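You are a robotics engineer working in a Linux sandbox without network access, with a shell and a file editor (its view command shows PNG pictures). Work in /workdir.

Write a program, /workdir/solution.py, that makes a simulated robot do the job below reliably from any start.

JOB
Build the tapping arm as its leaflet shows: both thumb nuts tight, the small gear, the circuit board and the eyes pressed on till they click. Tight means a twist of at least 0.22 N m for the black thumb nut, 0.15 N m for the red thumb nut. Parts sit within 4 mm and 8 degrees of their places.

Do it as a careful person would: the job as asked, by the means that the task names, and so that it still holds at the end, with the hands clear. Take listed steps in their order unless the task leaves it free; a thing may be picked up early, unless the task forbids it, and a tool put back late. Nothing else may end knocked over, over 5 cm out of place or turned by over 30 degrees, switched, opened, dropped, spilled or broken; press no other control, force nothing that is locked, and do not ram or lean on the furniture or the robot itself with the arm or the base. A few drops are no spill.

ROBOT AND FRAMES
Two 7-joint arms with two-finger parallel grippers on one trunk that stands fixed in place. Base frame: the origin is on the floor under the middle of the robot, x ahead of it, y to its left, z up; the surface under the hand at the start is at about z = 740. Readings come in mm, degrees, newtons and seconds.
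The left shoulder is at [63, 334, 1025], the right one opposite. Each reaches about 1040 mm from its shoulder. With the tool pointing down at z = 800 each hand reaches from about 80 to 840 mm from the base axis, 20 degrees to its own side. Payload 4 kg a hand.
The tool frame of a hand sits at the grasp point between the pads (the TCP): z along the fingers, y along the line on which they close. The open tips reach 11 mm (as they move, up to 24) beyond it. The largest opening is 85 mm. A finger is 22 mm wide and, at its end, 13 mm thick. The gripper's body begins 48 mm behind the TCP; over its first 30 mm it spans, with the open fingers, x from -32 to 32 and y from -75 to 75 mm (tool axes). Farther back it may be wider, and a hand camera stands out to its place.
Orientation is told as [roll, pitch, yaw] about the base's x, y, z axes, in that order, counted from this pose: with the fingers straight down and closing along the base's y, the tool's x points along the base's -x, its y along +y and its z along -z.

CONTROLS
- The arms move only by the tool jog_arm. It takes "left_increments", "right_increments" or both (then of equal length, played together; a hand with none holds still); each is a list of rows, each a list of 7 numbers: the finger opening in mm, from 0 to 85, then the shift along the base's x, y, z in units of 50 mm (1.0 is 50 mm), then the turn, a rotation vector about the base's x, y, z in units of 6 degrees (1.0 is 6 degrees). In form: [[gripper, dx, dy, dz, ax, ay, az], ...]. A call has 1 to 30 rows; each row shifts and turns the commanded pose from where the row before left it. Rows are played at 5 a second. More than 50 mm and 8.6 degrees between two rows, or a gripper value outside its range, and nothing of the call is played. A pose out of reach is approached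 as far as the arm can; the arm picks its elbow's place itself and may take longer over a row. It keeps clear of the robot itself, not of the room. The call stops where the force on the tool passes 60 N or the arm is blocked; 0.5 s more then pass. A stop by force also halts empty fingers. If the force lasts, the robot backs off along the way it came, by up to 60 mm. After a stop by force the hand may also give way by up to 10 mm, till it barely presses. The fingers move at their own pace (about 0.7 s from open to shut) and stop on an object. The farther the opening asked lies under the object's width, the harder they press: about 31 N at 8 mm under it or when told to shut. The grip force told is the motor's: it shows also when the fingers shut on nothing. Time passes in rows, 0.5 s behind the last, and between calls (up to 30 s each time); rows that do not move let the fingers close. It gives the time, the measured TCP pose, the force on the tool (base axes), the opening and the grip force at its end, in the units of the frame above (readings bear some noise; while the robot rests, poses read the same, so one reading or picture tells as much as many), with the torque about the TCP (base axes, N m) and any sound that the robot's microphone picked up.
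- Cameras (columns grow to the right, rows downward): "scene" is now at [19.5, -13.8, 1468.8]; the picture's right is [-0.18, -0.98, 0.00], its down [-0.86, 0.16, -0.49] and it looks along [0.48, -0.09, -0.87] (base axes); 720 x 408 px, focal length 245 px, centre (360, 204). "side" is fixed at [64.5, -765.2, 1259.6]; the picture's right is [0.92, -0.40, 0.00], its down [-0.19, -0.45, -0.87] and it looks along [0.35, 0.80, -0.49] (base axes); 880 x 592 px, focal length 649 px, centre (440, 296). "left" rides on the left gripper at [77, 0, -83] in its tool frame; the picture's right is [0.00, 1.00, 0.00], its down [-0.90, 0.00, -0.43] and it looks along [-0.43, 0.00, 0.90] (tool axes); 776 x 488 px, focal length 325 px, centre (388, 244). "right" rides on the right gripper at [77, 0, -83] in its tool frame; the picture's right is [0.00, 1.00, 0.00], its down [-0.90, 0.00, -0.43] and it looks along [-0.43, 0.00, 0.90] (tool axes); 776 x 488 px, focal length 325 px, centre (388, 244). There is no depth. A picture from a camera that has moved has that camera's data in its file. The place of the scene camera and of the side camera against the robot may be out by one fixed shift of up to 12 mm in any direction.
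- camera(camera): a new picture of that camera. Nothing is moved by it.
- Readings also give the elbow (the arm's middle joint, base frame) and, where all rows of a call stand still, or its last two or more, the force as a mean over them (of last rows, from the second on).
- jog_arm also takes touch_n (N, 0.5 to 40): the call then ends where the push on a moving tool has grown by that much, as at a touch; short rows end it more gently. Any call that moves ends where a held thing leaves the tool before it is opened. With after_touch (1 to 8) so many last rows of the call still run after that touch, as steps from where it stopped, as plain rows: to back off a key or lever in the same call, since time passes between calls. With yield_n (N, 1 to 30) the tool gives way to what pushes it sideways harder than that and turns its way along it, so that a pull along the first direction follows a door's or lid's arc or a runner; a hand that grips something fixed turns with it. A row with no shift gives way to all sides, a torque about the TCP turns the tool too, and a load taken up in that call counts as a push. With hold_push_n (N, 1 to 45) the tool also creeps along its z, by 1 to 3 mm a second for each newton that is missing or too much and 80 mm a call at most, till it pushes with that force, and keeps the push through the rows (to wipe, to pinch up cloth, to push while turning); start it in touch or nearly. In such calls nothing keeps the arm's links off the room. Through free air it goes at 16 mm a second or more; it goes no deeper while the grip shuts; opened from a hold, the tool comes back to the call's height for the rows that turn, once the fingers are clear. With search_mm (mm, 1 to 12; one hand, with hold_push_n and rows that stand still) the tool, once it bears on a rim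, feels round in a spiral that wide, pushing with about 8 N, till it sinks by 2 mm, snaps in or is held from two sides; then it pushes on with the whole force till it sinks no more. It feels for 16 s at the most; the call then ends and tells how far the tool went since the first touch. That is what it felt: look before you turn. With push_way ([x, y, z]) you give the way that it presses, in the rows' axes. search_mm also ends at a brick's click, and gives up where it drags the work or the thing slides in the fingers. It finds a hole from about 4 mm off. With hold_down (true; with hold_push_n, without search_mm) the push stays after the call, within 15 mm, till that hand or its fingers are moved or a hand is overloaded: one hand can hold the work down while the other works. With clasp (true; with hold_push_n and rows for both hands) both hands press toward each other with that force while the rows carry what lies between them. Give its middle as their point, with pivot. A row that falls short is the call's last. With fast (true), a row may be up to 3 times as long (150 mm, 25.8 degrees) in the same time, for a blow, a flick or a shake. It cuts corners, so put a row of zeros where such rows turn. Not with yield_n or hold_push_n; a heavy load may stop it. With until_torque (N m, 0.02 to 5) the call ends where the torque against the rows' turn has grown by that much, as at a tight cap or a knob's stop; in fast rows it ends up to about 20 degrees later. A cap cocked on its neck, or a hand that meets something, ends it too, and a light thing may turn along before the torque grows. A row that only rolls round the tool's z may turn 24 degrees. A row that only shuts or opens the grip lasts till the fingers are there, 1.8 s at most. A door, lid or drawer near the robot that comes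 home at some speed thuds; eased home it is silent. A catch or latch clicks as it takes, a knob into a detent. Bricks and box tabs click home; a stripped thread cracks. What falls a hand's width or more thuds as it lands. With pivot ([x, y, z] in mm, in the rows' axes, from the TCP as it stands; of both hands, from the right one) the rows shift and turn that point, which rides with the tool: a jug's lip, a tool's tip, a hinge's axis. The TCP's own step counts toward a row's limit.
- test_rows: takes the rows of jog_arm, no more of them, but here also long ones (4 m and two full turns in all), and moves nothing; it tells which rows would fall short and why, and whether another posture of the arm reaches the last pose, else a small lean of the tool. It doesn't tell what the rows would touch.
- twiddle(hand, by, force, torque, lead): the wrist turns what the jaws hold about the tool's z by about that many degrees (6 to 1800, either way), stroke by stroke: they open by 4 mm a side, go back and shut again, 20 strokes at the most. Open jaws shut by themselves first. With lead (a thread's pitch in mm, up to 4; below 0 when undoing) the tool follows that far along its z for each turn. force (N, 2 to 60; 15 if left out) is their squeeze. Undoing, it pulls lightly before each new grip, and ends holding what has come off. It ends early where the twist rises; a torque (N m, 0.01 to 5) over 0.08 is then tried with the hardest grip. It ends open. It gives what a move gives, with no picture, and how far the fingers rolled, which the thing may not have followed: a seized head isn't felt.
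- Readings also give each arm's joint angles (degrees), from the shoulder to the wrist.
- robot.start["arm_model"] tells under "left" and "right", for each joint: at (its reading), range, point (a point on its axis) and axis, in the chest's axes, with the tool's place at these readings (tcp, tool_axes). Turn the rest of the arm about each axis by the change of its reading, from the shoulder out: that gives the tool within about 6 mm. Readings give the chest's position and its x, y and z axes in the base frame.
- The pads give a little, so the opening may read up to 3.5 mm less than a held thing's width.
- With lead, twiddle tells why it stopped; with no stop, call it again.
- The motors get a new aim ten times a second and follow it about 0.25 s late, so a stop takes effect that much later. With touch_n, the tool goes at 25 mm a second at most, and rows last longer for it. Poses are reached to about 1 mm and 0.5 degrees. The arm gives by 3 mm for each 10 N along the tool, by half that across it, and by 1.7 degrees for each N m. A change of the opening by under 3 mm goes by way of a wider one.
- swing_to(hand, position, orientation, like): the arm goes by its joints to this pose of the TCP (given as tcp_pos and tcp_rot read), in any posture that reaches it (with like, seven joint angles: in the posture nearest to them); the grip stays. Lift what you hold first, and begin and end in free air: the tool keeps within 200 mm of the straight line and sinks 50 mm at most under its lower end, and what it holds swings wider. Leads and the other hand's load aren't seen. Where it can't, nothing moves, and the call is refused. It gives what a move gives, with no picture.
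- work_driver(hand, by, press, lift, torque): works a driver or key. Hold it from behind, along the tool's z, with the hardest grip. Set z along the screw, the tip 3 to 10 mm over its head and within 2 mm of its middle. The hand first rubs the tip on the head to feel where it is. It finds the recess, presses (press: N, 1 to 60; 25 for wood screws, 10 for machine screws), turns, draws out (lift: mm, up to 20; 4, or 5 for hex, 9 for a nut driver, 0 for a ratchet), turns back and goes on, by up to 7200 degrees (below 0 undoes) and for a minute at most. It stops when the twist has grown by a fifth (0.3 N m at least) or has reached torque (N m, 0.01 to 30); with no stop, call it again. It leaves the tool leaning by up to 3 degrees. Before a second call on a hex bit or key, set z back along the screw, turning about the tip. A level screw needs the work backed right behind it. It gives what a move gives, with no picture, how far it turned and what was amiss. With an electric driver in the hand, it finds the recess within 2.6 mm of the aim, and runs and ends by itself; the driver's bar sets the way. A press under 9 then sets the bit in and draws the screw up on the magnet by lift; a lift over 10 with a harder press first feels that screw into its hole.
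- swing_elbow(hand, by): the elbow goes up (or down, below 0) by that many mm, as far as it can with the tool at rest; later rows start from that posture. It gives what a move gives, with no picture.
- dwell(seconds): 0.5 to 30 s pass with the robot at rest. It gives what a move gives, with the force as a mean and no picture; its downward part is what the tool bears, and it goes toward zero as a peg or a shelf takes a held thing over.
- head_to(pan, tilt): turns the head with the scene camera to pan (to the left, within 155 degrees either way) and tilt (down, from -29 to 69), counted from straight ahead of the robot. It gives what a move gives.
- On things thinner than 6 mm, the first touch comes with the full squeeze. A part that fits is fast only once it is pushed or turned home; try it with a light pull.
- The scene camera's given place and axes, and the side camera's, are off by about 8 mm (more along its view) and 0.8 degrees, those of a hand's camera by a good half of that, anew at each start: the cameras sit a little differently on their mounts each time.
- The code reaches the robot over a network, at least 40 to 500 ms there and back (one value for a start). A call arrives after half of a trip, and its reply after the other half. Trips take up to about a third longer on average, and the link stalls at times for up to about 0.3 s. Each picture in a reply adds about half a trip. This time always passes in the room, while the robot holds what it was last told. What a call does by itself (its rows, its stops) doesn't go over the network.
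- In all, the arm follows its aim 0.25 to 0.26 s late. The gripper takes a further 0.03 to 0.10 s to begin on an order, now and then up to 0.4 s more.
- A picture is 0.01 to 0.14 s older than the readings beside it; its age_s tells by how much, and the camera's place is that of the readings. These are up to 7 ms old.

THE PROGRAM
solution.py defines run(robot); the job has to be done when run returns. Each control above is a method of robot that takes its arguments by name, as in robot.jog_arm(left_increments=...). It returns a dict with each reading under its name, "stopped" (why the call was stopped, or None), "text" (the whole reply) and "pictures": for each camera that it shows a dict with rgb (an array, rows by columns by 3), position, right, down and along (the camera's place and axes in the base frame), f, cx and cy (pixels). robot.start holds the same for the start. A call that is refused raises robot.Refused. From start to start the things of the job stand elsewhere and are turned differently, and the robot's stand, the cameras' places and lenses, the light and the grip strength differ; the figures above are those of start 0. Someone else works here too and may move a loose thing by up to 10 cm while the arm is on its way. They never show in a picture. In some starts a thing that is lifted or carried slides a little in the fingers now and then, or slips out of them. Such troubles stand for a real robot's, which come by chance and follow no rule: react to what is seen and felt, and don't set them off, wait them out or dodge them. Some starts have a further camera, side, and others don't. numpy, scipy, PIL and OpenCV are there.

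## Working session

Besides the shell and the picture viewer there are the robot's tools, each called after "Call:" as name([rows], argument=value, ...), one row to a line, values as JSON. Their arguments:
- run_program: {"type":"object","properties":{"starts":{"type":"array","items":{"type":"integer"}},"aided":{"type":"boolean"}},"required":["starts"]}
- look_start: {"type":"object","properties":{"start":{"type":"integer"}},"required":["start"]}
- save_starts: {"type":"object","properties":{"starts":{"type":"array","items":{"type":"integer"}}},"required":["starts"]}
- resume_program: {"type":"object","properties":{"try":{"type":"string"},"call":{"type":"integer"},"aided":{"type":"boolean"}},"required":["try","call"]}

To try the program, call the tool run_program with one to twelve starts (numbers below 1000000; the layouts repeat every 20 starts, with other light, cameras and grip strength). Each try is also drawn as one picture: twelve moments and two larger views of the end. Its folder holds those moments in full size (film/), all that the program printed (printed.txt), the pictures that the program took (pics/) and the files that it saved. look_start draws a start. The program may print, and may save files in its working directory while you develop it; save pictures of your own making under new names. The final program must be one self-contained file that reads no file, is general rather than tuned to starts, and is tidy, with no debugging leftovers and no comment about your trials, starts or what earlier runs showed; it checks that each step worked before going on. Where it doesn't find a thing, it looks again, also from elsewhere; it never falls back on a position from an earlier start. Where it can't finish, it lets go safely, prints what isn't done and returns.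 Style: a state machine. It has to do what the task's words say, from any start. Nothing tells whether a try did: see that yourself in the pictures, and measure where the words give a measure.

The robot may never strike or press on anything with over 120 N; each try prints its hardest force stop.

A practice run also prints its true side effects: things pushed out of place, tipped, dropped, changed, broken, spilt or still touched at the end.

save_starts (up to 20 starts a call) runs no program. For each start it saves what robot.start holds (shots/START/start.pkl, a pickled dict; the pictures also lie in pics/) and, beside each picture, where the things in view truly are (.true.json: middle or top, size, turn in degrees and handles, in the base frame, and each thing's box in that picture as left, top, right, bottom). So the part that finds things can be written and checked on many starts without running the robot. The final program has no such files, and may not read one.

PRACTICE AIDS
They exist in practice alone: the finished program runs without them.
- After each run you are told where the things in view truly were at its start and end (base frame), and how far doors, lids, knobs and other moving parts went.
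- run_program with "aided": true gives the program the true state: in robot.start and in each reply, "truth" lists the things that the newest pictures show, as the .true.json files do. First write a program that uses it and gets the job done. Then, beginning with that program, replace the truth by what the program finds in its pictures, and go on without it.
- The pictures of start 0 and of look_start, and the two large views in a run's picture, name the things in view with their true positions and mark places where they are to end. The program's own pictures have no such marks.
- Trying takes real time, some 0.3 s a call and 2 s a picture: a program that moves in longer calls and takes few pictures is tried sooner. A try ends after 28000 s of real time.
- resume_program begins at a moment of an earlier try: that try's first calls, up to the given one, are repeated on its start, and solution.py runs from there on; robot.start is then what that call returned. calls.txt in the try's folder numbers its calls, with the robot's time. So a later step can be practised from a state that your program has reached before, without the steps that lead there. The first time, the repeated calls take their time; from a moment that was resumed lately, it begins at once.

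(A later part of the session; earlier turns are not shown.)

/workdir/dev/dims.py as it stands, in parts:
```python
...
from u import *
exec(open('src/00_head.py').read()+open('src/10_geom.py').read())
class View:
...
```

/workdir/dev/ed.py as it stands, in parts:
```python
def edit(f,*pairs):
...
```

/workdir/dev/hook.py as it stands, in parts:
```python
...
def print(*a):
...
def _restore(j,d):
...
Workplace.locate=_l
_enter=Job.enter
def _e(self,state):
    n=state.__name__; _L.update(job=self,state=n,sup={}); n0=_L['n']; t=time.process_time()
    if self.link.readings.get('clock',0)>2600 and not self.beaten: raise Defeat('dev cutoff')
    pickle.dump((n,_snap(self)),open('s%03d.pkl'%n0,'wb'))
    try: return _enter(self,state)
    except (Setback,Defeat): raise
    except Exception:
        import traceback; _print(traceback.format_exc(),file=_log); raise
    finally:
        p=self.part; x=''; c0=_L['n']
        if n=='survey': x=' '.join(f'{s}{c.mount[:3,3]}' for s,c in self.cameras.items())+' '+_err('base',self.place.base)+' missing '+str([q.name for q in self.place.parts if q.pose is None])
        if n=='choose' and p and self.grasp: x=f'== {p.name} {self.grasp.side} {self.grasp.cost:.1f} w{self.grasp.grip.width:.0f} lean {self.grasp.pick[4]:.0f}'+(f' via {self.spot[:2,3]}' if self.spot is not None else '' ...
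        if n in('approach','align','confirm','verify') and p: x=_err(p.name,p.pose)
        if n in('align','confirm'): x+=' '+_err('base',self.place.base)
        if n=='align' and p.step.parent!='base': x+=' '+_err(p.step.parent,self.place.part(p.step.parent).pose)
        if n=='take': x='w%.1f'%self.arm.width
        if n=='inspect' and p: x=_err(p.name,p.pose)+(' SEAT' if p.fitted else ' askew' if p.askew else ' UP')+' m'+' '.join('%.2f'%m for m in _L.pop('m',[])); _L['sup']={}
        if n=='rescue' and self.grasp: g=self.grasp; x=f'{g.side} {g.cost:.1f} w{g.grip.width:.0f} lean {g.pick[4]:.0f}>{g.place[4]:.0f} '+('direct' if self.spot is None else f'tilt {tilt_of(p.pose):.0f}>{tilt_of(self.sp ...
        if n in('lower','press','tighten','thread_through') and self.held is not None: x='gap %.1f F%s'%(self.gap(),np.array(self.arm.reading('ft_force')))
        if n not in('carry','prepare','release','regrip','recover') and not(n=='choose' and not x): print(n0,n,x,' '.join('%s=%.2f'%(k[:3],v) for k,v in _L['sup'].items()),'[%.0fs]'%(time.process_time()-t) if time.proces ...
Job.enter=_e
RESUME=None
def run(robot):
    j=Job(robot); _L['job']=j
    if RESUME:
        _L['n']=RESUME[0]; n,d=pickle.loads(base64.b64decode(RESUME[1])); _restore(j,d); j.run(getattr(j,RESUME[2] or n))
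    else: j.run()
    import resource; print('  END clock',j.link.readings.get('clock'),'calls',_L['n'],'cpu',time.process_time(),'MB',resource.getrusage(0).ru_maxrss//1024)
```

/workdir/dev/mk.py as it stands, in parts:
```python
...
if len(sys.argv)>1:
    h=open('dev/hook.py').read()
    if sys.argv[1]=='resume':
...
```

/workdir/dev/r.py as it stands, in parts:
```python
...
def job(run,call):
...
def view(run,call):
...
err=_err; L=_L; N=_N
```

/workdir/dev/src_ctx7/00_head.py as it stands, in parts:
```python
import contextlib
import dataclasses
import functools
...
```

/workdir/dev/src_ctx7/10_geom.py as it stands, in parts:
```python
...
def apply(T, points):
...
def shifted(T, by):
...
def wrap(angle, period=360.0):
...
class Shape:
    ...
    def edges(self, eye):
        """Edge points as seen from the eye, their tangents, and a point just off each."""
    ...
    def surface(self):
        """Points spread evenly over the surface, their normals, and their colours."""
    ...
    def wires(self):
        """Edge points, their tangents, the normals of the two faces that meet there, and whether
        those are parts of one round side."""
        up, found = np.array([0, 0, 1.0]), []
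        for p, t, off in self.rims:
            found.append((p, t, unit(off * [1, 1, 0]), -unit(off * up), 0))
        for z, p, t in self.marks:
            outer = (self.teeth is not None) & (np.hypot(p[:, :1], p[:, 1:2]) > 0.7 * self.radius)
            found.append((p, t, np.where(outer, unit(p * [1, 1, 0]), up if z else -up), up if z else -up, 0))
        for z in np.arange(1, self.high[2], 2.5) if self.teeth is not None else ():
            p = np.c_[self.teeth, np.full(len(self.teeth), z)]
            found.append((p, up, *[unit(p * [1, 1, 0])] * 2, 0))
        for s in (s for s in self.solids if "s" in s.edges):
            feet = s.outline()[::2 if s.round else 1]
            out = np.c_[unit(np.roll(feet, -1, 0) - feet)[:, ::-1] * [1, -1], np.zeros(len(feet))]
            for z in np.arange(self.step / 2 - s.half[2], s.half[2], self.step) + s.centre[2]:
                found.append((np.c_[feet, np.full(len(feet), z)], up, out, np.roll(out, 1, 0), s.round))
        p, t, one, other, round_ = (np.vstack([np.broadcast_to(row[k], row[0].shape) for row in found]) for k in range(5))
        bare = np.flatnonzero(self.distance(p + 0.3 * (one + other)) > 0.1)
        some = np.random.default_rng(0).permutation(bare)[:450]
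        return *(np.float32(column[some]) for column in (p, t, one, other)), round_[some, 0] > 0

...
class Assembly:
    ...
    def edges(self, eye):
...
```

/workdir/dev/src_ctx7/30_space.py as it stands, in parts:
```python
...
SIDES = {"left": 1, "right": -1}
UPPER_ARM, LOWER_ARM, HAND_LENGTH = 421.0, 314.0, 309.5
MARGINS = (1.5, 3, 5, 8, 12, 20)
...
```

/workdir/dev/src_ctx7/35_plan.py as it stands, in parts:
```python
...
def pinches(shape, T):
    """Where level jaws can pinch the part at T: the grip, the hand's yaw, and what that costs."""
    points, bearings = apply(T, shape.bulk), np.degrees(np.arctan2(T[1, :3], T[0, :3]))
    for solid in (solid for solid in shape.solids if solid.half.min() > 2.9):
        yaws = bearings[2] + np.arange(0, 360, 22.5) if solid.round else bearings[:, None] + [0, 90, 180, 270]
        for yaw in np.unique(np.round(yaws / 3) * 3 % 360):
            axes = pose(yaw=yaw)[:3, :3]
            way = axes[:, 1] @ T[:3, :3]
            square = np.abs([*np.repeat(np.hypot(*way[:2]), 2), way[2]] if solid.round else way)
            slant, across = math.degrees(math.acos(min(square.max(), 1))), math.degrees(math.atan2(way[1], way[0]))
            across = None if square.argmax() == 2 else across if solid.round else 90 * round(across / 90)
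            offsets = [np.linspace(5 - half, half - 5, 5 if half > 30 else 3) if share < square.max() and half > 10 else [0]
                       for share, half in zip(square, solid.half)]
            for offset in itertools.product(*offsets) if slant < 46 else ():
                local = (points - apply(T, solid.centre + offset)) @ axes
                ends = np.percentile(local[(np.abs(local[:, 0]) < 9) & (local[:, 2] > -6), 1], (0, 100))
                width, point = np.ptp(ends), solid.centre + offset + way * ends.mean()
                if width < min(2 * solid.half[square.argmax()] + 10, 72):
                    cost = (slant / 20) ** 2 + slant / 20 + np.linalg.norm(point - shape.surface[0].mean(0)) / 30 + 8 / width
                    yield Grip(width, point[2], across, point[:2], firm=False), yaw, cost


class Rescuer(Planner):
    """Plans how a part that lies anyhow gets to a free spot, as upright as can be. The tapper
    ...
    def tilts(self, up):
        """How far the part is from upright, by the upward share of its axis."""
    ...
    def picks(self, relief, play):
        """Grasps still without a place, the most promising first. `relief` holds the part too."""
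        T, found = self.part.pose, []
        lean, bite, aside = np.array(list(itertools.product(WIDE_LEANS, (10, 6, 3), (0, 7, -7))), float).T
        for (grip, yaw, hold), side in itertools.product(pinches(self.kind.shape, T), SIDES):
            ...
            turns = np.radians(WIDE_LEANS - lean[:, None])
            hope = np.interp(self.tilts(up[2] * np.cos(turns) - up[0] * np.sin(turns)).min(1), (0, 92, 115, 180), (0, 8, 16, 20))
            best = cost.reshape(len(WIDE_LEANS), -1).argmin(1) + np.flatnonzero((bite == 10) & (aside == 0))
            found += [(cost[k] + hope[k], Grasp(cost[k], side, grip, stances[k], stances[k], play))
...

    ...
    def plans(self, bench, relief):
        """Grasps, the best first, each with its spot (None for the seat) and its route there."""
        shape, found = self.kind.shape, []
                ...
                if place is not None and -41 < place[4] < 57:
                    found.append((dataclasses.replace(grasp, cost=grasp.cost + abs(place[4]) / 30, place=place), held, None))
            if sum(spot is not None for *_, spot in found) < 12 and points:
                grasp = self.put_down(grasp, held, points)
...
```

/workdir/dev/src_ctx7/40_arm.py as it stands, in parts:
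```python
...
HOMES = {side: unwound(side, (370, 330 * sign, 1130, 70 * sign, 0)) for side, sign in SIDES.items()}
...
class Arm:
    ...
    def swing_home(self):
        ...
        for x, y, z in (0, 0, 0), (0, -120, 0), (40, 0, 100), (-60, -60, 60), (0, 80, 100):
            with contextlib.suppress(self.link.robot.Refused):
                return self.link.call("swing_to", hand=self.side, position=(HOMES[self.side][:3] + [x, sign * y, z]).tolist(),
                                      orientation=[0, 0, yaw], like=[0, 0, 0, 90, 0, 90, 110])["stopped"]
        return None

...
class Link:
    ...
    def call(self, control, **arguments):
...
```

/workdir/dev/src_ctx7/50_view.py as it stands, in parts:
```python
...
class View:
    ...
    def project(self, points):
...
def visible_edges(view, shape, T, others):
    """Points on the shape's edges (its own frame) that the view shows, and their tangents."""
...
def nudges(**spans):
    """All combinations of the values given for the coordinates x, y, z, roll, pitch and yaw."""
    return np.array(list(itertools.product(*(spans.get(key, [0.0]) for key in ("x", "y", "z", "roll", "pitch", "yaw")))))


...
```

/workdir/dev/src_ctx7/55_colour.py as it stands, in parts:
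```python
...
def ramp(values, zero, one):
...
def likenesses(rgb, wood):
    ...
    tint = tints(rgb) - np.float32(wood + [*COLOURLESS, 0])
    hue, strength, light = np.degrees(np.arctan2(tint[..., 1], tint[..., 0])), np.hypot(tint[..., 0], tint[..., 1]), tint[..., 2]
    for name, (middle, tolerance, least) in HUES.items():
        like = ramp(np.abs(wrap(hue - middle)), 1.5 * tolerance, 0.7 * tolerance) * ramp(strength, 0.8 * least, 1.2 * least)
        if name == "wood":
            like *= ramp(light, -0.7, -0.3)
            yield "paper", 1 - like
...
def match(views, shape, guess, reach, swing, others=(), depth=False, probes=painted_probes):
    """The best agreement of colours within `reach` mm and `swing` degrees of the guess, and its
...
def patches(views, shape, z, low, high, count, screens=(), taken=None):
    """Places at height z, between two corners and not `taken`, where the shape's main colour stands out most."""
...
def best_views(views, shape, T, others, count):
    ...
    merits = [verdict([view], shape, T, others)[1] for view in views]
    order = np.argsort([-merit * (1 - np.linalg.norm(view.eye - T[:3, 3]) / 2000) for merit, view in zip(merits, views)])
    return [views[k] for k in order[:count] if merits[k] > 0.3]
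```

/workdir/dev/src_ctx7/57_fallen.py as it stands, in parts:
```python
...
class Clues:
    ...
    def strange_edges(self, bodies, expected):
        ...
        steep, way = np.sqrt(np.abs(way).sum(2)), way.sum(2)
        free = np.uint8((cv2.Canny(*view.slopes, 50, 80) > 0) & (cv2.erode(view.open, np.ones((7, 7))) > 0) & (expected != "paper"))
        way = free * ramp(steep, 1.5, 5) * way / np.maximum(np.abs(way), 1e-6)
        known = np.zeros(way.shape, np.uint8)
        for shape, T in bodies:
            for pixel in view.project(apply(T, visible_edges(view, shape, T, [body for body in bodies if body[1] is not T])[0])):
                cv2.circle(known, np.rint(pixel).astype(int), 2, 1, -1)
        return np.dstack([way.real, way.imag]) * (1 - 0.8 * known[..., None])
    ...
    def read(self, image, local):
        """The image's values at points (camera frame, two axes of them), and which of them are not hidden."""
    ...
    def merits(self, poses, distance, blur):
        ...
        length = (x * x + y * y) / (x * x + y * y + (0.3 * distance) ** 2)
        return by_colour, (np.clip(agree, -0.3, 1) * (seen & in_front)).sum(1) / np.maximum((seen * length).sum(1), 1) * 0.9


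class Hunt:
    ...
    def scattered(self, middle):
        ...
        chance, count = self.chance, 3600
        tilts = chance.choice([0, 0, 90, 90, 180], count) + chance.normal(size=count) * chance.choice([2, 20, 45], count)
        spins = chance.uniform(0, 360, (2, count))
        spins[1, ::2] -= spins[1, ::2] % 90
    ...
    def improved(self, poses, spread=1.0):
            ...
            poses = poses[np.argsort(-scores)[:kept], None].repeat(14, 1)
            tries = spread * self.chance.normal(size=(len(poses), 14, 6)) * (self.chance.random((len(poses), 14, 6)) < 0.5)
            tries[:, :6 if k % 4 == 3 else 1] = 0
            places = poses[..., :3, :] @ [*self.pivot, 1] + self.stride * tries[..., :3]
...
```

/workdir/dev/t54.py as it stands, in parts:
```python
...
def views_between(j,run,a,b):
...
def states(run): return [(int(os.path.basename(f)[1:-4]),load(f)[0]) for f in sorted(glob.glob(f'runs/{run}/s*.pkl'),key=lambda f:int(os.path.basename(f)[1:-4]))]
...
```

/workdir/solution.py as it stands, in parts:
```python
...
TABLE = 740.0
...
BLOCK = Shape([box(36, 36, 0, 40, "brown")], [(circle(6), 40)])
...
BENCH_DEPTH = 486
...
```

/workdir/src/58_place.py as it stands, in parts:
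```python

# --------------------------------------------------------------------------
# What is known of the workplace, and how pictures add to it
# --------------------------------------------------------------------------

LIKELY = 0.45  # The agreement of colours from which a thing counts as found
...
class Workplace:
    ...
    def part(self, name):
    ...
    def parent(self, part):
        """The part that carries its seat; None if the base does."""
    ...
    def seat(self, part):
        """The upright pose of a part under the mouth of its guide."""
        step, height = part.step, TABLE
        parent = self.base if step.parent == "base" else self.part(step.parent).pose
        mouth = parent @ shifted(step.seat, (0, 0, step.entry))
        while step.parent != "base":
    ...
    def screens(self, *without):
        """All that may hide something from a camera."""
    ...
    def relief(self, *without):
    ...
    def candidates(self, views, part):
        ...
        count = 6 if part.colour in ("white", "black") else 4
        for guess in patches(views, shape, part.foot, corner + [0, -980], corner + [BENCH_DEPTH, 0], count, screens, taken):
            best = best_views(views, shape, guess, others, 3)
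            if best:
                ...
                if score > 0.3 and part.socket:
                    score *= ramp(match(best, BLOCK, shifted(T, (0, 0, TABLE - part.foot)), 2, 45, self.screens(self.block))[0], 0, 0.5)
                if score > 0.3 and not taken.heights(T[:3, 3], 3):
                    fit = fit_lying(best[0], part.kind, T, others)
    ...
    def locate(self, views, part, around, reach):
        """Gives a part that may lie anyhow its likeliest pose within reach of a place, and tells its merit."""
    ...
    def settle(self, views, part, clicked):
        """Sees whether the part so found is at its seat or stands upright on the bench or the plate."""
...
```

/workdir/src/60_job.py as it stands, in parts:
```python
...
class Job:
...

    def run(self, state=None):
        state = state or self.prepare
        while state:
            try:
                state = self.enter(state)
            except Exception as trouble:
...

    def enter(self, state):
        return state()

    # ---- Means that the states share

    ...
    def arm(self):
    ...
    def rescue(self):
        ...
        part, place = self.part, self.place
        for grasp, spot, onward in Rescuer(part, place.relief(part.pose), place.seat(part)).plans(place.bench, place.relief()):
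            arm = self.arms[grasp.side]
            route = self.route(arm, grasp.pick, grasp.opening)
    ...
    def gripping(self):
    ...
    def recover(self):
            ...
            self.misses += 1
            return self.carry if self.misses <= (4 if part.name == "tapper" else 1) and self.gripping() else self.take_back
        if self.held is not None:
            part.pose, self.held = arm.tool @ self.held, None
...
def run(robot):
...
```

```bash
cd /workdir && python - <<'E'
exec(open('dev/ed.py').read())
edit('src/00_head.py',('import contextlib\n','''"""Builds the tapping arm.

The hands' cameras find the parts by fitting their shapes to colours and edges. Each part is then
fetched, measured in the jaws, lowered by feel, pressed on or tightened, and checked at its seat.
The steps are the states of the class Job, at the end of this file.
"""

import contextlib
'''))
edit('src/10_geom.py',('''        p, t, one, other, round_ = (np.vstack([np.broadcast_to(row[k], row[0].shape) for row in found]) for k in range(5))
''','''        p, t, one, other, round_ = (np.vstack([np.broadcast_to(row[k], row[0].shape) for row in found])
                                    for k in range(5))
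'''),('''# --------------------------------------------------------------------------
# Frames and solids''','''

# --------------------------------------------------------------------------
# Frames and solids''')) if not open('src/00_head.py').read().endswith('\n\n') else edit('src/10_geom.py',('''        p, t, one, other, round_ = (np.vstack([np.broadcast_to(row[k], row[0].shape) for row in found]) for k in range(5))
''','''        p, t, one, other, round_ = (np.vstack([np.broadcast_to(row[k], row[0].shape) for row in found])
                                    for k in range(5))
'''))
edit('src/30_space.py',('UPPER_ARM, LOWER_ARM, HAND_LENGTH = 421.0, 314.0, 309.5','HAND_LENGTH = 309.5'))
edit('src/35_plan.py',
('''            offsets = [np.linspace(5 - half, half - 5, 5 if half > 30 else 3) if share < square.max() and half > 10 else [0]
                       for share, half in zip(square, solid.half)]
''','''            offsets = [np.linspace(5 - half, half - 5, 5 if half > 30 else 3)
                       if share < square.max() and half > 10 else [0] for share, half in zip(square, solid.half)]
'''),
('''                    cost = (slant / 20) ** 2 + slant / 20 + np.linalg.norm(point - shape.surface[0].mean(0)) / 30 + 8 / width
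''','''                    off_centre = np.linalg.norm(point - shape.surface[0].mean(0))
                    cost = (slant / 20) ** 2 + slant / 20 + off_centre / 30 + 8 / width
'''),
('''            hope = np.interp(self.tilts(up[2] * np.cos(turns) - up[0] * np.sin(turns)).min(1), (0, 92, 115, 180), (0, 8, 16, 20))
''','''            least_tilt = self.tilts(up[2] * np.cos(turns) - up[0] * np.sin(turns)).min(1)
            hope = np.interp(least_tilt, (0, 92, 115, 180), (0, 8, 16, 20))
'''),
('''                    found.append((dataclasses.replace(grasp, cost=grasp.cost + abs(place[4]) / 30, place=place), held, None))
''','''                    direct = dataclasses.replace(grasp, cost=grasp.cost + abs(place[4]) / 30, place=place)
                    found.append((direct, held, None))
'''))
edit('src/40_arm.py',('''            with contextlib.suppress(self.link.robot.Refused):
                return self.link.call("swing_to", hand=self.side, position=(HOMES[self.side][:3] + [x, sign * y, z]).tolist(),
                                      orientation=[0, 0, yaw], like=[0, 0, 0, 90, 0, 90, 110])["stopped"]
''','''            position = (HOMES[self.side][:3] + [x, sign * y, z]).tolist()
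            with contextlib.suppress(self.link.robot.Refused):
                return self.link.call("swing_to", hand=self.side, position=position, orientation=[0, 0, yaw],
                                      like=[0, 0, 0, 90, 0, 90, 110])["stopped"]
'''))
edit('src/50_view.py',('''    return np.array(list(itertools.product(*(spans.get(key, [0.0]) for key in ("x", "y", "z", "roll", "pitch", "yaw")))))
''','''    values = [spans.get(key, [0.0]) for key in ("x", "y", "z", "roll", "pitch", "yaw")]
    return np.array(list(itertools.product(*values)))
'''))
edit('src/55_colour.py',('''    hue, strength, light = np.degrees(np.arctan2(tint[..., 1], tint[..., 0])), np.hypot(tint[..., 0], tint[..., 1]), tint[..., 2]
''','''    red, blue, light = np.moveaxis(tint, -1, 0)
    hue, strength = np.degrees(np.arctan2(blue, red)), np.hypot(red, blue)
'''),('''        like = ramp(np.abs(wrap(hue - middle)), 1.5 * tolerance, 0.7 * tolerance) * ramp(strength, 0.8 * least, 1.2 * least)
''','''        like = ramp(np.abs(wrap(hue - middle)), 1.5 * tolerance, 0.7 * tolerance)
        like *= ramp(strength, 0.8 * least, 1.2 * least)
'''),('''    order = np.argsort([-merit * (1 - np.linalg.norm(view.eye - T[:3, 3]) / 2000) for merit, view in zip(merits, views)])
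''','''    distances = np.array([np.linalg.norm(view.eye - T[:3, 3]) for view in views])
    order = np.argsort(np.multiply(merits, distances / 2000 - 1))
'''))
edit('src/57_fallen.py',('''        free = np.uint8((cv2.Canny(*view.slopes, 50, 80) > 0) & (cv2.erode(view.open, np.ones((7, 7))) > 0) & (expected != "paper"))
''','''        free = (cv2.erode(view.open, np.ones((7, 7))) > 0) & (expected != "paper")
        free = np.uint8(free & (cv2.Canny(*view.slopes, 50, 80) > 0))
'''),('''            for pixel in view.project(apply(T, visible_edges(view, shape, T, [body for body in bodies if body[1] is not T])[0])):
''','''            points, _ = visible_edges(view, shape, T, [body for body in bodies if body[1] is not T])
            for pixel in view.project(apply(T, points)):
'''),('''        return by_colour, (np.clip(agree, -0.3, 1) * (seen & in_front)).sum(1) / np.maximum((seen * length).sum(1), 1) * 0.9
''','''        by_edges = (np.clip(agree, -0.3, 1) * (seen & in_front)).sum(1) / np.maximum((seen * length).sum(1), 1)
        return by_colour, 0.9 * by_edges
'''),('''        tilts = chance.choice([0, 0, 90, 90, 180], count) + chance.normal(size=count) * chance.choice([2, 20, 45], count)
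''','''        tilts = chance.choice([0.0, 0, 90, 90, 180], count)
        tilts += chance.normal(size=count) * chance.choice([2, 20, 45], count)
'''),('''            tries = spread * self.chance.normal(size=(len(poses), 14, 6)) * (self.chance.random((len(poses), 14, 6)) < 0.5)
''','''            size = len(poses), 14, 6
            tries = spread * self.chance.normal(size=size) * (self.chance.random(size) < 0.5)
'''))
edit('src/58_place.py',('''        for guess in patches(views, shape, part.foot, corner + [0, -980], corner + [BENCH_DEPTH, 0], count, screens, taken):
''','''        low, high = corner + [0, -980], corner + [BENCH_DEPTH, 0]
        for guess in patches(views, shape, part.foot, low, high, count, screens, taken):
'''),('''                    score *= ramp(match(best, BLOCK, shifted(T, (0, 0, TABLE - part.foot)), 2, 45, self.screens(self.block))[0], 0, 0.5)
''','''                    block = shifted(T, (0, 0, TABLE - part.foot))
                    score *= ramp(match(best, BLOCK, block, 2, 45, self.screens(self.block))[0], 0, 0.5)
'''),('''        parent = self.base if step.parent == "base" else self.part(step.parent).pose
''','''        parent = self.parent(part).pose if self.parent(part) else self.base
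'''))
edit('src/60_job.py',('''        for grasp, spot, onward in Rescuer(part, place.relief(part.pose), place.seat(part)).plans(place.bench, place.relief()):
''','''        rescuer = Rescuer(part, place.relief(part.pose), place.seat(part))
        for grasp, spot, onward in rescuer.plans(place.bench, place.relief()):
'''),('''            return self.carry if self.misses <= (4 if part.name == "tapper" else 1) and self.gripping() else self.take_back
''','''            again = self.misses <= (4 if part.name == "tapper" else 1) and self.gripping()
            return self.carry if again else self.take_back
'''),('''    def run(self, state=None):
        state = state or self.prepare
''','''    def run(self):
        state = self.prepare
'''),('state = self.enter(state)','state = state()'),('''    def enter(self, state):
        return state()

''',''))
s=open('dev/hook.py').read()
s=s.replace('''_enter=Job.enter
def _e(self,state):
    n=state.__name__;''','''def _e(self,state):
    n=state.__name__;''').replace('try: return _enter(self,state)','try: return state(self)')
s=s.replace('Job.enter=_e\n','''def _wrap(f):
    @functools.wraps(f)
    def g(self): return _e(self,f)
    return g
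for _n in 'prepare overview survey search inspect choose approach rescue take ease_out carry take_back set_down align find_seat lower thread_through verify regrip press tighten release confirm recover give_up withdraw report'.split(): setattr(Job,_n,_wrap(getattr(Job,_n)))
''').replace('''_restore(j,d); j.run(getattr(j,RESUME[2] or n))''','''_restore(j,d); j.prepare=getattr(j,RESUME[2] or n); j.run()''')
open('dev/hook.py','w').write(s)
E
python dev/mk.py; awk 'length>120{print FILENAME":"FNR": "length}' src/*.py; head -24 solution.py; python -m pyflakes solution.py 2>&1 | head; python -m pycodestyle --max-line-length=120 solution.py 2>&1 | head -5; sed -n 1,30p dev/t52.py
```

```text
2377 lines
"""Builds the tapping arm.

The hands' cameras find the parts by fitting their shapes to colours and edges. Each part is then
fetched, measured in the jaws, lowered by feel, pressed on or tightened, and checked at its seat.
The steps are the states of the class Job, at the end of this file.
"""

import contextlib
import dataclasses
import functools
import itertools
import math
import re

import cv2
import numpy as np
from scipy.optimize import linear_sum_assignment
from scipy.spatial.transform import Rotation


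# --------------------------------------------------------------------------
# Frames and solids (mm and degrees; a pose is a 4 x 4 matrix)
# --------------------------------------------------------------------------

python3.13: No module named pyflakes
python3.13: No module named pycodestyle
__name__='x'; exec(open('dev/t51.py').read())
runs=sorted(os.path.basename(r) for r in glob.glob('runs/0[12]*') if int(os.path.basename(r)[:3])>=15 and os.path.exists(r+'/log.txt'))
h=int(sys.argv[1][1]) if sys.argv[1][0]=='h' else None
for run in (runs[h::2] if h is not None else sys.argv[1:]):
    try: j,vs=survey_views(run)
    except Exception as e: print(run,'skip',repr(e)[:50]); continue
    P=j.place; t0=time.time()
    for p in P.parts: p.pose=None; p.fitted=False; p.askew=False; p.refuted=[]; p.lead=None
    P.block=None; rec={}
    _c=Workplace.candidates
    def cand(views,part,_c=_c,P=P):
        out=list(_c(P,views,part)); rec.setdefault(part.name,out); return out
    P.candidates=cand
    P.identify(vs); bad=[]; low=[]
    for p in P.parts:
        tr=[np.array(t['centre'][:2]) for t in _L['truth'] if _N.get(t['name'])==p.name and 'centre' in t]
        ok=lambda T: bool(tr) and min(np.linalg.norm(apply(T,p.shape.middle)[:2]-c) for c in tr)<6
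        if p.pose is None or not ok(p.pose): bad.append((p.name,None if p.pose is None else apply(inverse(P.bench),p.pose[:3,3])[:2].round()))
        if p is P.parts[-1]: continue
        t=sorted([s for s,T in rec[p.name] if ok(T)])[::-1][:2 if p.name=='eye' else 1]; f=max([(s,tuple(apply(inverse(P.bench),T[:3,3])[:2].round().astype(int).tolist())) for s,T in rec[p.name] if not ok(T)],default=(0,0))
        if not t or min(t)<0.55 or f[0]>0.4 and p.name not in('red nut','small gear'): low.append(f"{p.name} T{np.round(t,2).tolist()} F{f[0]:.2f}@{f[1]}")
    print(run,'BAD' if bad else 'ok',bad or '',' ; '.join(low).replace('[0.','[.'),'%.0fs'%(time.time()-t0),flush=True)
```

```bash
cd /workdir && sed -i "s/>2600 and not self.beaten: raise/>2600 and not self.beaten and n not in('give_up','withdraw','report'): raise/" dev/hook.py && python dev/t52.py 020_start10 021_start35 && cat > dev/t60.py <<'E'
__name__='x'; exec(open('dev/t54.py').read())
import time
run='021_start38'; st=states(run)
for (a,n),(b,_) in zip(st,st[1:]):
    if n=='inspect':
        j=job(run,b); P=j.place; part=j.part; vs=views_between(j,run,a,b)[-3:]; T=part.pose; t=time.time()
        m=P.locate(vs,part,apply(T,part.shape.middle),40); print(part.name,'%.2f'%m,err(part.name,part.pose),time.time()-t)
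        P.settle(vs,part,False); print(part.askew,part.fitted)
        if part.askew: print(next(Rescuer(part,P.relief(part.pose),P.seat(part)).plans(P.bench,P.relief()))[0].cost); break
E
python dev/t60.py; python dev/mk.py dev; du -sh runs; df -h . | tail -1
```

```text
020_start10 ok  eye T[.52, 0.47] F0.00@0 32s
021_start35 ok  eye T[.55, 0.44] F0.34@(104, -190) 34s
battery 2.52 battery:[ 0.1  0.2 -0.7] y0.1 t90/90 23.31687569618225
True False
5.869051585375984
2461 lines
5.4G	runs
/dev/vda        252G  7.0G   75G   9% /
```

Call:
run_program(starts=[44,45,46,47,48,49,50,51,53,54], aided=true)

```text
start 44: the program ran to its end; ended at 1144 s after 392 calls; force stops 0; side effects: none; picture: runs/022_start44/film.png
truly, at the start (base frame, mm): arm base middle [505.0, -10.0, 786.0], turned -90.0 degrees; blue motor middle [610.0, 45.0, 759.0], turned -151.0 degrees; yellow battery middle [572.0, 327.0, 749.0], turned -98.0 degrees; orange spacer middle [482.0, 164.0, 754.0], turned 1.0 degrees; big white gear middle [493.0, 269.0, 745.0], turned -175.0 degrees; teal upper arm middle [392.0, 64.0, 759.0], turned 96.0 degrees; brass ring middle [714.0, 290.0, 744.0], turned -23.0 degrees; white forearm middle [539.0, -232.0, 750.0], turned 58.0 degrees; purple tapper middle [505.0, -340.0, 790.0], turned -90.0 degrees; small red gear middle [541.0, 163.0, 746.0], turned -66.0 degrees; green circuit board middle [424.0, 302.0, 746.0], turned 96.0 degrees; black thumb nut middle [448.0, -212.0, 747.0], turned 98.0 degrees; red thumb nut middle [401.0, -331.0, 746.0], turned 86.0 degrees; googly eye middle [416.0, -406.0, 747.0], turned 105.0 degrees; googly eye middle [570.0, -377.0, 747.0], turned -6.0 degrees; leaflet middle [742.0,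 -10.0, 873.0], turned -90.0 degrees
truly, at the end (base frame, mm): arm base middle [506.0, -10.0, 786.0], turned -90.0 degrees; blue motor middle [489.0, 55.0, 777.0], turned -90.0 degrees; yellow battery middle [465.0, -22.0, 767.0], turned -90.0 degrees; orange spacer middle [526.0, 55.0, 772.0], turned -7.0 degrees; big white gear middle [526.0, 55.0, 792.0], turned -175.0 degrees; teal upper arm middle [525.0, 1.0, 816.0], turned -90.0 degrees; brass ring middle [525.0, 56.0, 815.0], turned -23.0 degrees; white forearm middle [495.0, -76.0, 821.0], turned -143.0 degrees; purple tapper middle [466.0, -99.0, 804.0], turned -85.0 degrees; small red gear middle [489.0, 55.0, 793.0], turned -67.0 degrees; green circuit board middle [552.0, -90.0, 764.0], turned 89.0 degrees; black thumb nut middle [526.0, 55.0, 827.0], turned 88.0 degrees; red thumb nut middle [525.0, -54.0, 831.0], turned 79.0 degrees; googly eye middle [499.0, -95.0, 832.0], turned 112.0 degrees; googly eye middle [479.0, -67.0, 832.0], turned -30.0 degrees; lid middle [600.0, 570.0, 908.0], turned -95.0 degrees
392 The tapping arm is built.

start 45: the program ran to its end; ended at 1126 s after 506 calls; force stops 0; side effects: none; picture: runs/022_start45/film.png
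truly, at the start (base frame, mm): arm base middle [355.0, 40.0, 786.0], turned -90.0 degrees; blue motor middle [354.0, 293.0, 759.0], turned 103.0 degrees; yellow battery middle [237.0, 56.0, 749.0], turned -92.0 degrees; orange spacer middle [463.0, 64.0, 754.0], turned 126.0 degrees; big white gear middle [497.0, 377.0, 745.0], turned -99.0 degrees; teal upper arm middle [440.0, -328.0, 759.0], turned -69.0 degrees; brass ring middle [414.0, 224.0, 744.0], turned -26.0 degrees; white forearm middle [320.0, -201.0, 750.0], turned -5.0 degrees; purple tapper middle [355.0, -290.0, 790.0], turned -90.0 degrees; small red gear middle [267.0, 254.0, 746.0], turned -11.0 degrees; green circuit board middle [340.0, 217.0, 746.0], turned 14.0 degrees; black thumb nut middle [230.0, -23.0, 747.0], turned -56.0 degrees; red thumb nut middle [303.0, -349.0, 746.0], turned 116.0 degrees; googly eye middle [591.0, -264.0, 747.0], turned 34.0 degrees; googly eye middle [402.0, -147.0, 747.0], turned -32.0 degrees; leaflet middle [592.0, 40.0, 873.0], turned -90.0 degrees
truly, at the end (base frame, mm): arm base middle [355.0, 38.0, 786.0], turned -90.0 degrees; blue motor middle [339.0, 104.0, 777.0], turned 90.0 degrees; yellow battery middle [315.0, 26.0, 767.0], turned -90.0 degrees; orange spacer middle [376.0, 103.0, 772.0], turned 126.0 degrees; big white gear middle [376.0, 103.0, 792.0], turned -171.0 degrees; teal upper arm middle [375.0, 47.0, 816.0], turned -91.0 degrees; brass ring middle [375.0, 103.0, 815.0], turned -27.0 degrees; white forearm middle [349.0, -79.0, 784.0], turned 137.0 degrees; purple tapper middle [322.0, -53.0, 785.0], turned 113.0 degrees; small red gear middle [339.0, 104.0, 793.0], turned -7.0 degrees; green circuit board middle [402.0,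 -42.0, 764.0], turned 90.0 degrees; black thumb nut middle [375.0, 103.0, 827.0], turned -65.0 degrees; red thumb nut middle [303.0, -349.0, 746.0], turned 116.0 degrees; googly eye middle [591.0, -264.0, 747.0], turned 34.0 degrees; googly eye middle [402.0, -147.0, 747.0], turned -32.0 degrees; lid middle [450.0, 620.0, 908.0], turned -95.0 degrees
116 verify: the motor is not at its seat
262 approach: a part is not where it was
352 confirm: the tapper has not stayed at its seat
392 rescue: no hand can take the tapper
429 rescue: no hand can take the tapper
466 rescue: no hand can take the tapper
503 rescue: no hand can take the tapper
506 Not done: tapper, red nut, eye, eye

start 46: the program ran to its end; ended at 1156 s after 401 calls; force stops 0; side effects: none; picture: runs/022_start46/film.png
truly, at the start (base frame, mm): arm base middle [440.0, 9.0, 786.0], turned -81.0 degrees; blue motor middle [663.0, 283.0, 759.0], turned -72.0 degrees; yellow battery middle [450.0, 300.0, 749.0], turned 152.0 degrees; orange spacer middle [307.0, 230.0, 754.0], turned 169.0 degrees; big white gear middle [307.0, 159.0, 745.0], turned 102.0 degrees; teal upper arm middle [512.0, -351.0, 759.0], turned 18.0 degrees; brass ring middle [464.0, 192.0, 744.0], turned -131.0 degrees; white forearm middle [456.0, -209.0, 750.0], turned -79.0 degrees; purple tapper middle [405.0, -340.0, 790.0], turned -90.0 degrees; small red gear middle [377.0, 212.0, 746.0], turned -100.0 degrees; green circuit board middle [376.0, 294.0, 746.0], turned 75.0 degrees; black thumb nut middle [377.0, -229.0, 747.0], turned 32.0 degrees; red thumb nut middle [385.0, -445.0, 746.0], turned -149.0 degrees; googly eye middle [304.0, -155.0, 747.0], turned 49.0 degrees; googly eye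 middle [314.0, -328.0, 747.0], turned -98.0 degrees; lid middle [500.0, 570.0, 908.0], turned -95.0 degrees
truly, at the end (base frame, mm): arm base middle [440.0, 8.0, 786.0], turned -82.0 degrees; blue motor middle [414.0, 70.0, 777.0], turned -82.0 degrees; yellow battery middle [402.0, -10.0, 767.0], turned 98.0 degrees; orange spacer middle [450.0, 76.0, 772.0], turned -179.0 degrees; big white gear middle [450.0, 75.0, 792.0], turned 109.0 degrees; teal upper arm middle [457.0, 22.0, 816.0], turned -82.0 degrees; brass ring middle [450.0, 75.0, 815.0], turned -135.0 degrees; white forearm middle [439.0, -60.0, 821.0], turned -134.0 degrees; purple tapper middle [414.0, -86.0, 804.0], turned -112.0 degrees; small red gear middle [414.0, 70.0, 793.0], turned -96.0 degrees; green circuit board middle [498.0, -64.0, 764.0], turned -82.0 degrees; black thumb nut middle [450.0, 76.0, 827.0], turned 18.0 degrees; red thumb nut middle [465.0, -33.0, 831.0], turned -153.0 degrees; googly eye middle [446.0, -77.0, 832.0], turned 50.0 degrees; googly eye middle [422.0, -53.0, 832.0], turned -157.0 degrees; lid middle [500.0, 570.0, 908.0], turned -95.0 degrees
159 approach: a part is not where it was
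401 The tapping arm is built.

start 47: the program ran to its end; ended at 1144 s after 431 calls; force stops 0; side effects: none; picture: runs/022_start47/film.png
truly, at the start (base frame, mm): arm base middle [355.0, -60.0, 786.0], turned -90.0 degrees; blue motor middle [308.0, 265.0, 759.0], turned -25.0 degrees; yellow battery middle [406.0, 215.0, 749.0], turned -54.0 degrees; orange spacer middle [245.0, -132.0, 754.0], turned 136.0 degrees; big white gear middle [240.0, 11.0, 745.0], turned -77.0 degrees; teal upper arm middle [447.0, -330.0, 759.0], turned -100.0 degrees; brass ring middle [333.0, 143.0, 744.0], turned 8.0 degrees; white forearm middle [352.0, -252.0, 750.0], turned -94.0 degrees; purple tapper middle [355.0, -390.0, 790.0], turned -90.0 degrees; small red gear middle [432.0, 139.0, 746.0], turned -136.0 degrees; green circuit board middle [564.0, 196.0, 746.0], turned 11.0 degrees; black thumb nut middle [415.0, -451.0, 747.0], turned 129.0 degrees; red thumb nut middle [377.0, -342.0, 746.0], turned 158.0 degrees; googly eye middle [434.0, -215.0, 747.0], turned -159.0 degrees; googly eye middle [276.0, -219.0, 747.0], turned 113.0 degrees; leaflet middle [592.0, -60.0, 873.0], turned -90.0 degrees
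truly, at the end (base frame, mm): arm base middle [354.0, -59.0, 786.0], turned -89.0 degrees; blue motor middle [337.0, 6.0, 777.0], turned -89.0 degrees; yellow battery middle [314.0, -71.0, 767.0], turned -90.0 degrees; orange spacer middle [374.0, 6.0, 772.0], turned 135.0 degrees; big white gear middle [373.0, 7.0, 792.0], turned -77.0 degrees; teal upper arm middle [373.0, -49.0, 816.0], turned -90.0 degrees; brass ring middle [373.0, 7.0, 815.0], turned 7.0 degrees; white forearm middle [344.0, -127.0, 821.0], turned -142.0 degrees; purple tapper middle [315.0, -150.0, 804.0], turned -92.0 degrees; small red gear middle [337.0, 6.0, 793.0], turned -141.0 degrees; green circuit board middle [402.0, -139.0, 764.0], turned -89.0 degrees; black thumb nut middle [373.0, 6.0, 827.0], turned 115.0 degrees; red thumb nut middle [373.0, -104.0, 831.0], turned 139.0 degrees; googly eye middle [328.0, -119.0, 832.0], turned -172.0 degrees; googly eye middle [349.0, -145.0, 832.0], turned 77.0 degrees; lid middle [450.0, 520.0, 908.0], turned -95.0 degrees
393 take: the jaws did not close on the eye
403 approach: a part is not where it was
431 The tapping arm is built.

start 48: the program ran to its end; ended at 1515 s after 492 calls; force stops 0; side effects: none; picture: runs/022_start48/film.png
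truly, at the start (base frame, mm): arm base middle [418.0, -67.0, 786.0], turned -91.0 degrees; blue motor middle [289.0, 22.0, 759.0], turned -14.0 degrees; yellow battery middle [539.0, 196.0, 749.0], turned 40.0 degrees; orange spacer middle [469.0, 106.0, 754.0], turned 168.0 degrees; big white gear middle [404.0, 213.0, 745.0], turned 29.0 degrees; teal upper arm middle [614.0, -386.0, 759.0], turned -10.0 degrees; brass ring middle [300.0, 144.0, 744.0], turned -179.0 degrees; white forearm middle [461.0, -356.0, 750.0], turned -83.0 degrees; purple tapper middle [405.0, -440.0, 790.0], turned -90.0 degrees; small red gear middle [540.0, 252.0, 746.0], turned 89.0 degrees; green circuit board middle [564.0, 130.0, 746.0], turned 7.0 degrees; black thumb nut middle [388.0, -546.0, 747.0], turned 134.0 degrees; red thumb nut middle [367.0, -285.0, 746.0], turned -42.0 degrees; googly eye middle [389.0, -362.0, 747.0], turned 7.0 degrees; googly eye middle [338.0, -226.0, 747.0], turned 105.0 degrees; lid middle [500.0, 470.0, 908.0], turned -95.0 degrees
truly, at the end (base frame, mm): arm base middle [412.0, -68.0, 786.0], turned -92.0 degrees; blue motor middle [397.0, -2.0, 777.0], turned -91.0 degrees; yellow battery middle [372.0, -78.0, 767.0], turned 89.0 degrees; orange spacer middle [434.0, -4.0, 772.0], turned 172.0 degrees; big white gear middle [435.0, -4.0, 792.0], turned 59.0 degrees; teal upper arm middle [432.0, -58.0, 816.0], turned -92.0 degrees; brass ring middle [435.0, -3.0, 815.0], turned 170.0 degrees; white forearm middle [401.0, -136.0, 821.0], turned -143.0 degrees; purple tapper middle [371.0, -158.0, 804.0], turned -85.0 degrees; small red gear middle [397.0, -2.0, 793.0], turned 33.0 degrees; green circuit board middle [457.0, -149.0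, 764.0], turned -92.0 degrees; black thumb nut middle [434.0, -3.0, 827.0], turned 115.0 degrees; red thumb nut middle [430.0, -113.0, 831.0], turned -56.0 degrees; googly eye middle [384.0, -127.0, 832.0], turned 0.0 degrees; googly eye middle [405.0, -154.0, 832.0], turned 159.0 degrees; magnifying glass middle [370.0, 770.0, 829.0], turned -86.0 degrees
407 carry: stopped in row 14 (right hand): the held thing left the tool; the commanded pose is now the measured on
492 The tapping arm is built.

start 49: the program ran to its end; ended at 1155 s after 448 calls; force stops 0; side effects: none; picture: runs/022_start49/film.png
truly, at the start (base frame, mm): arm base middle [497.0, 56.0, 786.0], turned -90.0 degrees; blue motor middle [599.0, 343.0, 759.0], turned -148.0 degrees; yellow battery middle [346.0, 122.0, 749.0], turned -111.0 degrees; orange spacer middle [384.0, 215.0, 754.0], turned 29.0 degrees; big white gear middle [522.0, 260.0, 745.0], turned 11.0 degrees; teal upper arm middle [646.0, -291.0, 759.0], turned 99.0 degrees; brass ring middle [356.0, 362.0, 744.0], turned -72.0 degrees; white forearm middle [375.0, -177.0, 750.0], turned 81.0 degrees; purple tapper middle [455.0, -290.0, 790.0], turned -90.0 degrees; small red gear middle [415.0, 278.0, 746.0], turned 164.0 degrees; green circuit board middle [334.0, 277.0, 746.0], turned 53.0 degrees; black thumb nut middle [468.0, -397.0, 747.0], turned -42.0 degrees; red thumb nut middle [480.0, -219.0, 746.0], turned -5.0 degrees; googly eye middle [550.0, -293.0, 747.0], turned 41.0 degrees; googly eye middle [521.0, -138.0, 747.0], turned 139.0 degrees; lid middle [550.0, 620.0, 908.0], turned -95.0 degrees
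truly, at the end (base frame, mm): arm base middle [498.0, 57.0, 786.0], turned -90.0 degrees; blue motor middle [480.0, 122.0, 777.0], turned 91.0 degrees; yellow battery middle [458.0, 45.0, 767.0], turned -90.0 degrees; orange spacer middle [518.0, 122.0, 772.0], turned 46.0 degrees; big white gear middle [518.0, 123.0, 792.0], turned -16.0 degrees; teal upper arm middle [518.0, 67.0, 816.0], turned -90.0 degrees; brass ring middle [518.0, 122.0, 815.0], turned -67.0 degrees; white forearm middle [488.0, -10.0, 821.0], turned -143.0 degrees; purple tapper middle [458.0, -32.0, 804.0], turned -96.0 degrees; small red gear middle [480.0, 122.0, 793.0], turned 159.0 degrees; green circuit board middle [546.0, -23.0, 764.0], turned 91.0 degrees; black thumb nut middle [518.0, 122.0, 827.0], turned -55.0 degrees; red thumb nut middle [518.0, 12.0, 831.0], turned -11.0 degrees; googly eye middle [492.0, -28.0, 832.0], turned 33.0 degrees; googly eye middle [472.0, -1.0, 832.0], turned 100.0 degrees; lid middle [550.0, 620.0, 908.0], turned -95.0 degrees
174 take: the jaws did not close on the spacer
180 approach: a part is not where it was
301 verify: the black nut is not at its seat
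311 verify: the black nut is not at its seat
448 The tapping arm is built.

start 50: the program ran to its end; ended at 1172 s after 372 calls; force stops 0; side effects: none; picture: runs/022_start50/film.png
truly, at the start (base frame, mm): arm base middle [425.0, -41.0, 786.0], turned -90.0 degrees; blue motor middle [526.0, 148.0, 759.0], turned 96.0 degrees; yellow battery middle [362.0, 209.0, 749.0], turned -89.0 degrees; orange spacer middle [322.0, -48.0, 754.0], turned -83.0 degrees; big white gear middle [447.0, 169.0, 745.0], turned 28.0 degrees; teal upper arm middle [544.0, -280.0, 759.0], turned -92.0 degrees; brass ring middle [487.0, 239.0, 744.0], turned 137.0 degrees; white forearm middle [469.0, -255.0, 750.0], turned 89.0 degrees; purple tapper middle [455.0, -390.0, 790.0], turned -90.0 degrees; small red gear middle [617.0, 270.0, 746.0], turned -135.0 degrees; green circuit board middle [544.0, -26.0, 746.0], turned -178.0 degrees; black thumb nut middle [551.0, -147.0, 747.0], turned -65.0 degrees; red thumb nut middle [352.0, -249.0, 746.0], turned -105.0 degrees; googly eye middle [640.0, -414.0, 747.0], turned -159.0 degrees; googly eye middle [411.0, -266.0, 747.0], turned 171.0 degrees; leaflet middle [692.0, -60.0, 873.0], turned -90.0 degrees
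truly, at the end (base frame, mm): arm base middle [425.0, -41.0, 786.0], turned -90.0 degrees; blue motor middle [408.0, 24.0, 777.0], turned 90.0 degrees; yellow battery middle [386.0, -52.0, 767.0], turned -90.0 degrees; orange spacer middle [446.0, 24.0, 772.0], turned -82.0 degrees; big white gear middle [445.0, 24.0, 792.0], turned 31.0 degrees; teal upper arm middle [445.0, -32.0, 816.0], turned -91.0 degrees; brass ring middle [446.0, 24.0, 815.0], turned 126.0 degrees; white forearm middle [414.0, -108.0, 821.0], turned -144.0 degrees; purple tapper middle [384.0, -130.0, 804.0], turned -85.0 degrees; small red gear middle [408.0, 24.0, 793.0], turned -161.0 degrees; green circuit board middle [472.0, -121.0, 764.0], turned -90.0 degrees; black thumb nut middle [445.0, 24.0, 827.0], turned -80.0 degrees; red thumb nut middle [444.0, -87.0, 831.0], turned -118.0 degrees; googly eye middle [398.0, -99.0, 832.0], turned -154.0 degrees; googly eye middle [418.0, -127.0, 832.0], turned 177.0 degrees; magnifying glass middle [420.0, 820.0, 829.0], turned -86.0 degrees
372 The tapping arm is built.

start 51: the program ran to its end; ended at 1222 s after 448 calls; force stops 0; side effects: none; picture: runs/022_start51/film.png
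truly, at the start (base frame, mm): arm base middle [383.0, 18.0, 786.0], turned -87.0 degrees; blue motor middle [258.0, 265.0, 759.0], turned -93.0 degrees; yellow battery middle [325.0, 234.0, 749.0], turned 174.0 degrees; orange spacer middle [268.0, 342.0, 754.0], turned -104.0 degrees; big white gear middle [405.0, 250.0, 745.0], turned -25.0 degrees; teal upper arm middle [446.0, -233.0, 759.0], turned -95.0 degrees; brass ring middle [283.0, 189.0, 744.0], turned -180.0 degrees; white forearm middle [253.0, -177.0, 750.0], turned 115.0 degrees; purple tapper middle [355.0, -290.0, 790.0], turned -90.0 degrees; small red gear middle [258.0, 52.0, 746.0], turned 148.0 degrees; green circuit board middle [600.0, 315.0, 746.0], turned -90.0 degrees; black thumb nut middle [366.0, -352.0, 747.0], turned -17.0 degrees; red thumb nut middle [273.0, -342.0, 746.0], turned -178.0 degrees; googly eye middle [360.0, -221.0, 747.0], turned -77.0 degrees; googly eye middle [251.0, -265.0, 747.0], turned -106.0 degrees; leaflet middle [592.0, 40.0, 873.0], turned -90.0 degrees
truly, at the end (base frame, mm): arm base middle [381.0, 18.0, 786.0], turned -86.0 degrees; blue motor middle [360.0, 83.0, 777.0], turned 93.0 degrees; yellow battery middle [342.0, 4.0, 767.0], turned 93.0 degrees; orange spacer middle [398.0, 85.0, 772.0], turned -107.0 degrees; big white gear middle [397.0, 84.0, 792.0], turned -26.0 degrees; teal upper arm middle [400.0, 29.0, 816.0], turned -87.0 degrees; brass ring middle [397.0, 85.0, 815.0], turned 174.0 degrees; white forearm middle [375.0, -49.0, 821.0], turned -140.0 degrees; purple tapper middle [346.0, -73.0, 804.0], turned -100.0 degrees; small red gear middle [360.0, 83.0, 793.0], turned 142.0 degrees; green circuit board middle [433.0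, -59.0, 764.0], turned -86.0 degrees; black thumb nut middle [397.0, 84.0, 827.0], turned -44.0 degrees; red thumb nut middle [403.0, -26.0, 831.0], turned 173.0 degrees; googly eye middle [358.0, -41.0, 832.0], turned -84.0 degrees; googly eye middle [380.0, -67.0, 832.0], turned -111.0 degrees; lid middle [450.0, 620.0, 908.0], turned -95.0 degrees
307 lower: the forearm stopped 13.0 mm short
320 lower: the forearm stopped 13.3 mm short
448 The tapping arm is built.

start 53: the program ran to its end; ended at 1141 s after 417 calls; force stops 0; side effects: none; picture: runs/022_start53/film.png
truly, at the start (base frame, mm): arm base middle [542.0, 16.0, 786.0], turned -86.0 degrees; blue motor middle [430.0, 191.0, 759.0], turned -93.0 degrees; yellow battery middle [588.0, 289.0, 749.0], turned 108.0 degrees; orange spacer middle [608.0, 234.0, 754.0], turned -9.0 degrees; big white gear middle [490.0, 273.0, 745.0], turned -110.0 degrees; teal upper arm middle [652.0, -350.0, 759.0], turned 170.0 degrees; brass ring middle [384.0, 128.0, 744.0], turned 52.0 degrees; white forearm middle [421.0, -203.0, 750.0], turned -108.0 degrees; purple tapper middle [505.0, -340.0, 790.0], turned -90.0 degrees; small red gear middle [396.0, 245.0, 746.0], turned 126.0 degrees; green circuit board middle [408.0, 46.0, 746.0], turned 116.0 degrees; black thumb nut middle [469.0, -441.0, 747.0], turned -61.0 degrees; red thumb nut middle [513.0, -283.0, 746.0], turned -168.0 degrees; googly eye middle [716.0, -281.0, 747.0], turned -36.0 degrees; googly eye middle [565.0, -180.0, 747.0], turned -7.0 degrees; leaflet middle [742.0, -10.0, 873.0], turned -90.0 degrees
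truly, at the end (base frame, mm): arm base middle [540.0, 16.0, 786.0], turned -85.0 degrees; blue motor middle [517.0, 78.0, 777.0], turned -85.0 degrees; yellow battery middle [501.0, 0.0, 767.0], turned 95.0 degrees; orange spacer middle [554.0, 82.0, 772.0], turned -3.0 degrees; big white gear middle [554.0, 82.0, 792.0], turned -115.0 degrees; teal upper arm middle [558.0, 27.0, 816.0], turned -86.0 degrees; brass ring middle [554.0, 83.0, 815.0], turned 57.0 degrees; white forearm middle [534.0, -52.0, 821.0], turned -140.0 degrees; purple tapper middle [505.0, -75.0, 804.0], turned -81.0 degrees; small red gear middle [517.0, 78.0, 793.0], turned 108.0 degrees; green circuit board middle [593.0, -60.0, 764.0], turned 95.0 degrees; black thumb nut middle [554.0, 82.0, 827.0], turned -74.0 degrees; red thumb nut middle [562.0, -28.0, 831.0], turned -167.0 degrees; googly eye middle [539.0, -70.0, 832.0], turned 36.0 degrees; googly eye middle [517.0, -44.0, 832.0], turned -14.0 degrees; lid middle [600.0, 570.0, 908.0], turned -95.0 degrees
211 approach: a part is not where it was
417 The tapping arm is built.

start 54: the program ran to its end; ended at 1414 s after 453 calls; force stops 0; side effects: none; picture: runs/022_start54/film.png
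truly, at the start (base frame, mm): arm base middle [455.0, 40.0, 786.0], turned -90.0 degrees; blue motor middle [549.0, 201.0, 759.0], turned -89.0 degrees; yellow battery middle [385.0, 322.0, 749.0], turned -15.0 degrees; orange spacer middle [716.0, 336.0, 754.0], turned 120.0 degrees; big white gear middle [435.0, 225.0, 745.0], turned 60.0 degrees; teal upper arm middle [636.0, -218.0, 759.0], turned 170.0 degrees; brass ring middle [465.0, 313.0, 744.0], turned 141.0 degrees; white forearm middle [482.0, -202.0, 750.0], turned -90.0 degrees; purple tapper middle [455.0, -290.0, 790.0], turned -90.0 degrees; small red gear middle [650.0, 332.0, 746.0], turned -15.0 degrees; green circuit board middle [331.0, 210.0, 746.0], turned 126.0 degrees; black thumb nut middle [393.0, -226.0, 747.0], turned -80.0 degrees; red thumb nut middle [421.0, -130.0, 746.0], turned -42.0 degrees; googly eye middle [380.0, -359.0, 747.0], turned 55.0 degrees; googly eye middle [364.0, -167.0, 747.0], turned -111.0 degrees; leaflet middle [688.0, 75.0, 873.0], turned -90.0 degrees
truly, at the end (base frame, mm): arm base middle [454.0, 39.0, 786.0], turned -91.0 degrees; blue motor middle [437.0, 103.0, 777.0], turned -91.0 degrees; yellow battery middle [413.0, 27.0, 767.0], turned -91.0 degrees; orange spacer middle [475.0, 104.0, 772.0], turned -1.0 degrees; big white gear middle [475.0, 104.0, 792.0], turned 95.0 degrees; teal upper arm middle [473.0, 49.0, 816.0], turned -91.0 degrees; brass ring middle [474.0, 103.0, 815.0], turned 141.0 degrees; white forearm middle [443.0, -29.0, 821.0], turned -142.0 degrees; purple tapper middle [414.0, -52.0, 804.0], turned -79.0 degrees; small red gear middle [437.0, 103.0, 793.0], turned -54.0 degrees; green circuit board middle [499.0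, -42.0, 764.0], turned 89.0 degrees; black thumb nut middle [474.0, 103.0, 827.0], turned -94.0 degrees; red thumb nut middle [472.0, -6.0, 831.0], turned -58.0 degrees; googly eye middle [447.0, -47.0, 832.0], turned 61.0 degrees; googly eye middle [426.0, -20.0, 832.0], turned -104.0 degrees; lid middle [550.0, 620.0, 908.0], turned -95.0 degrees
125 approach: a part is not where it was
170 carry: stopped in row 16 (left hand): the held thing left the tool; the commanded pose is now the measured one
453 The tapping arm is built.
```

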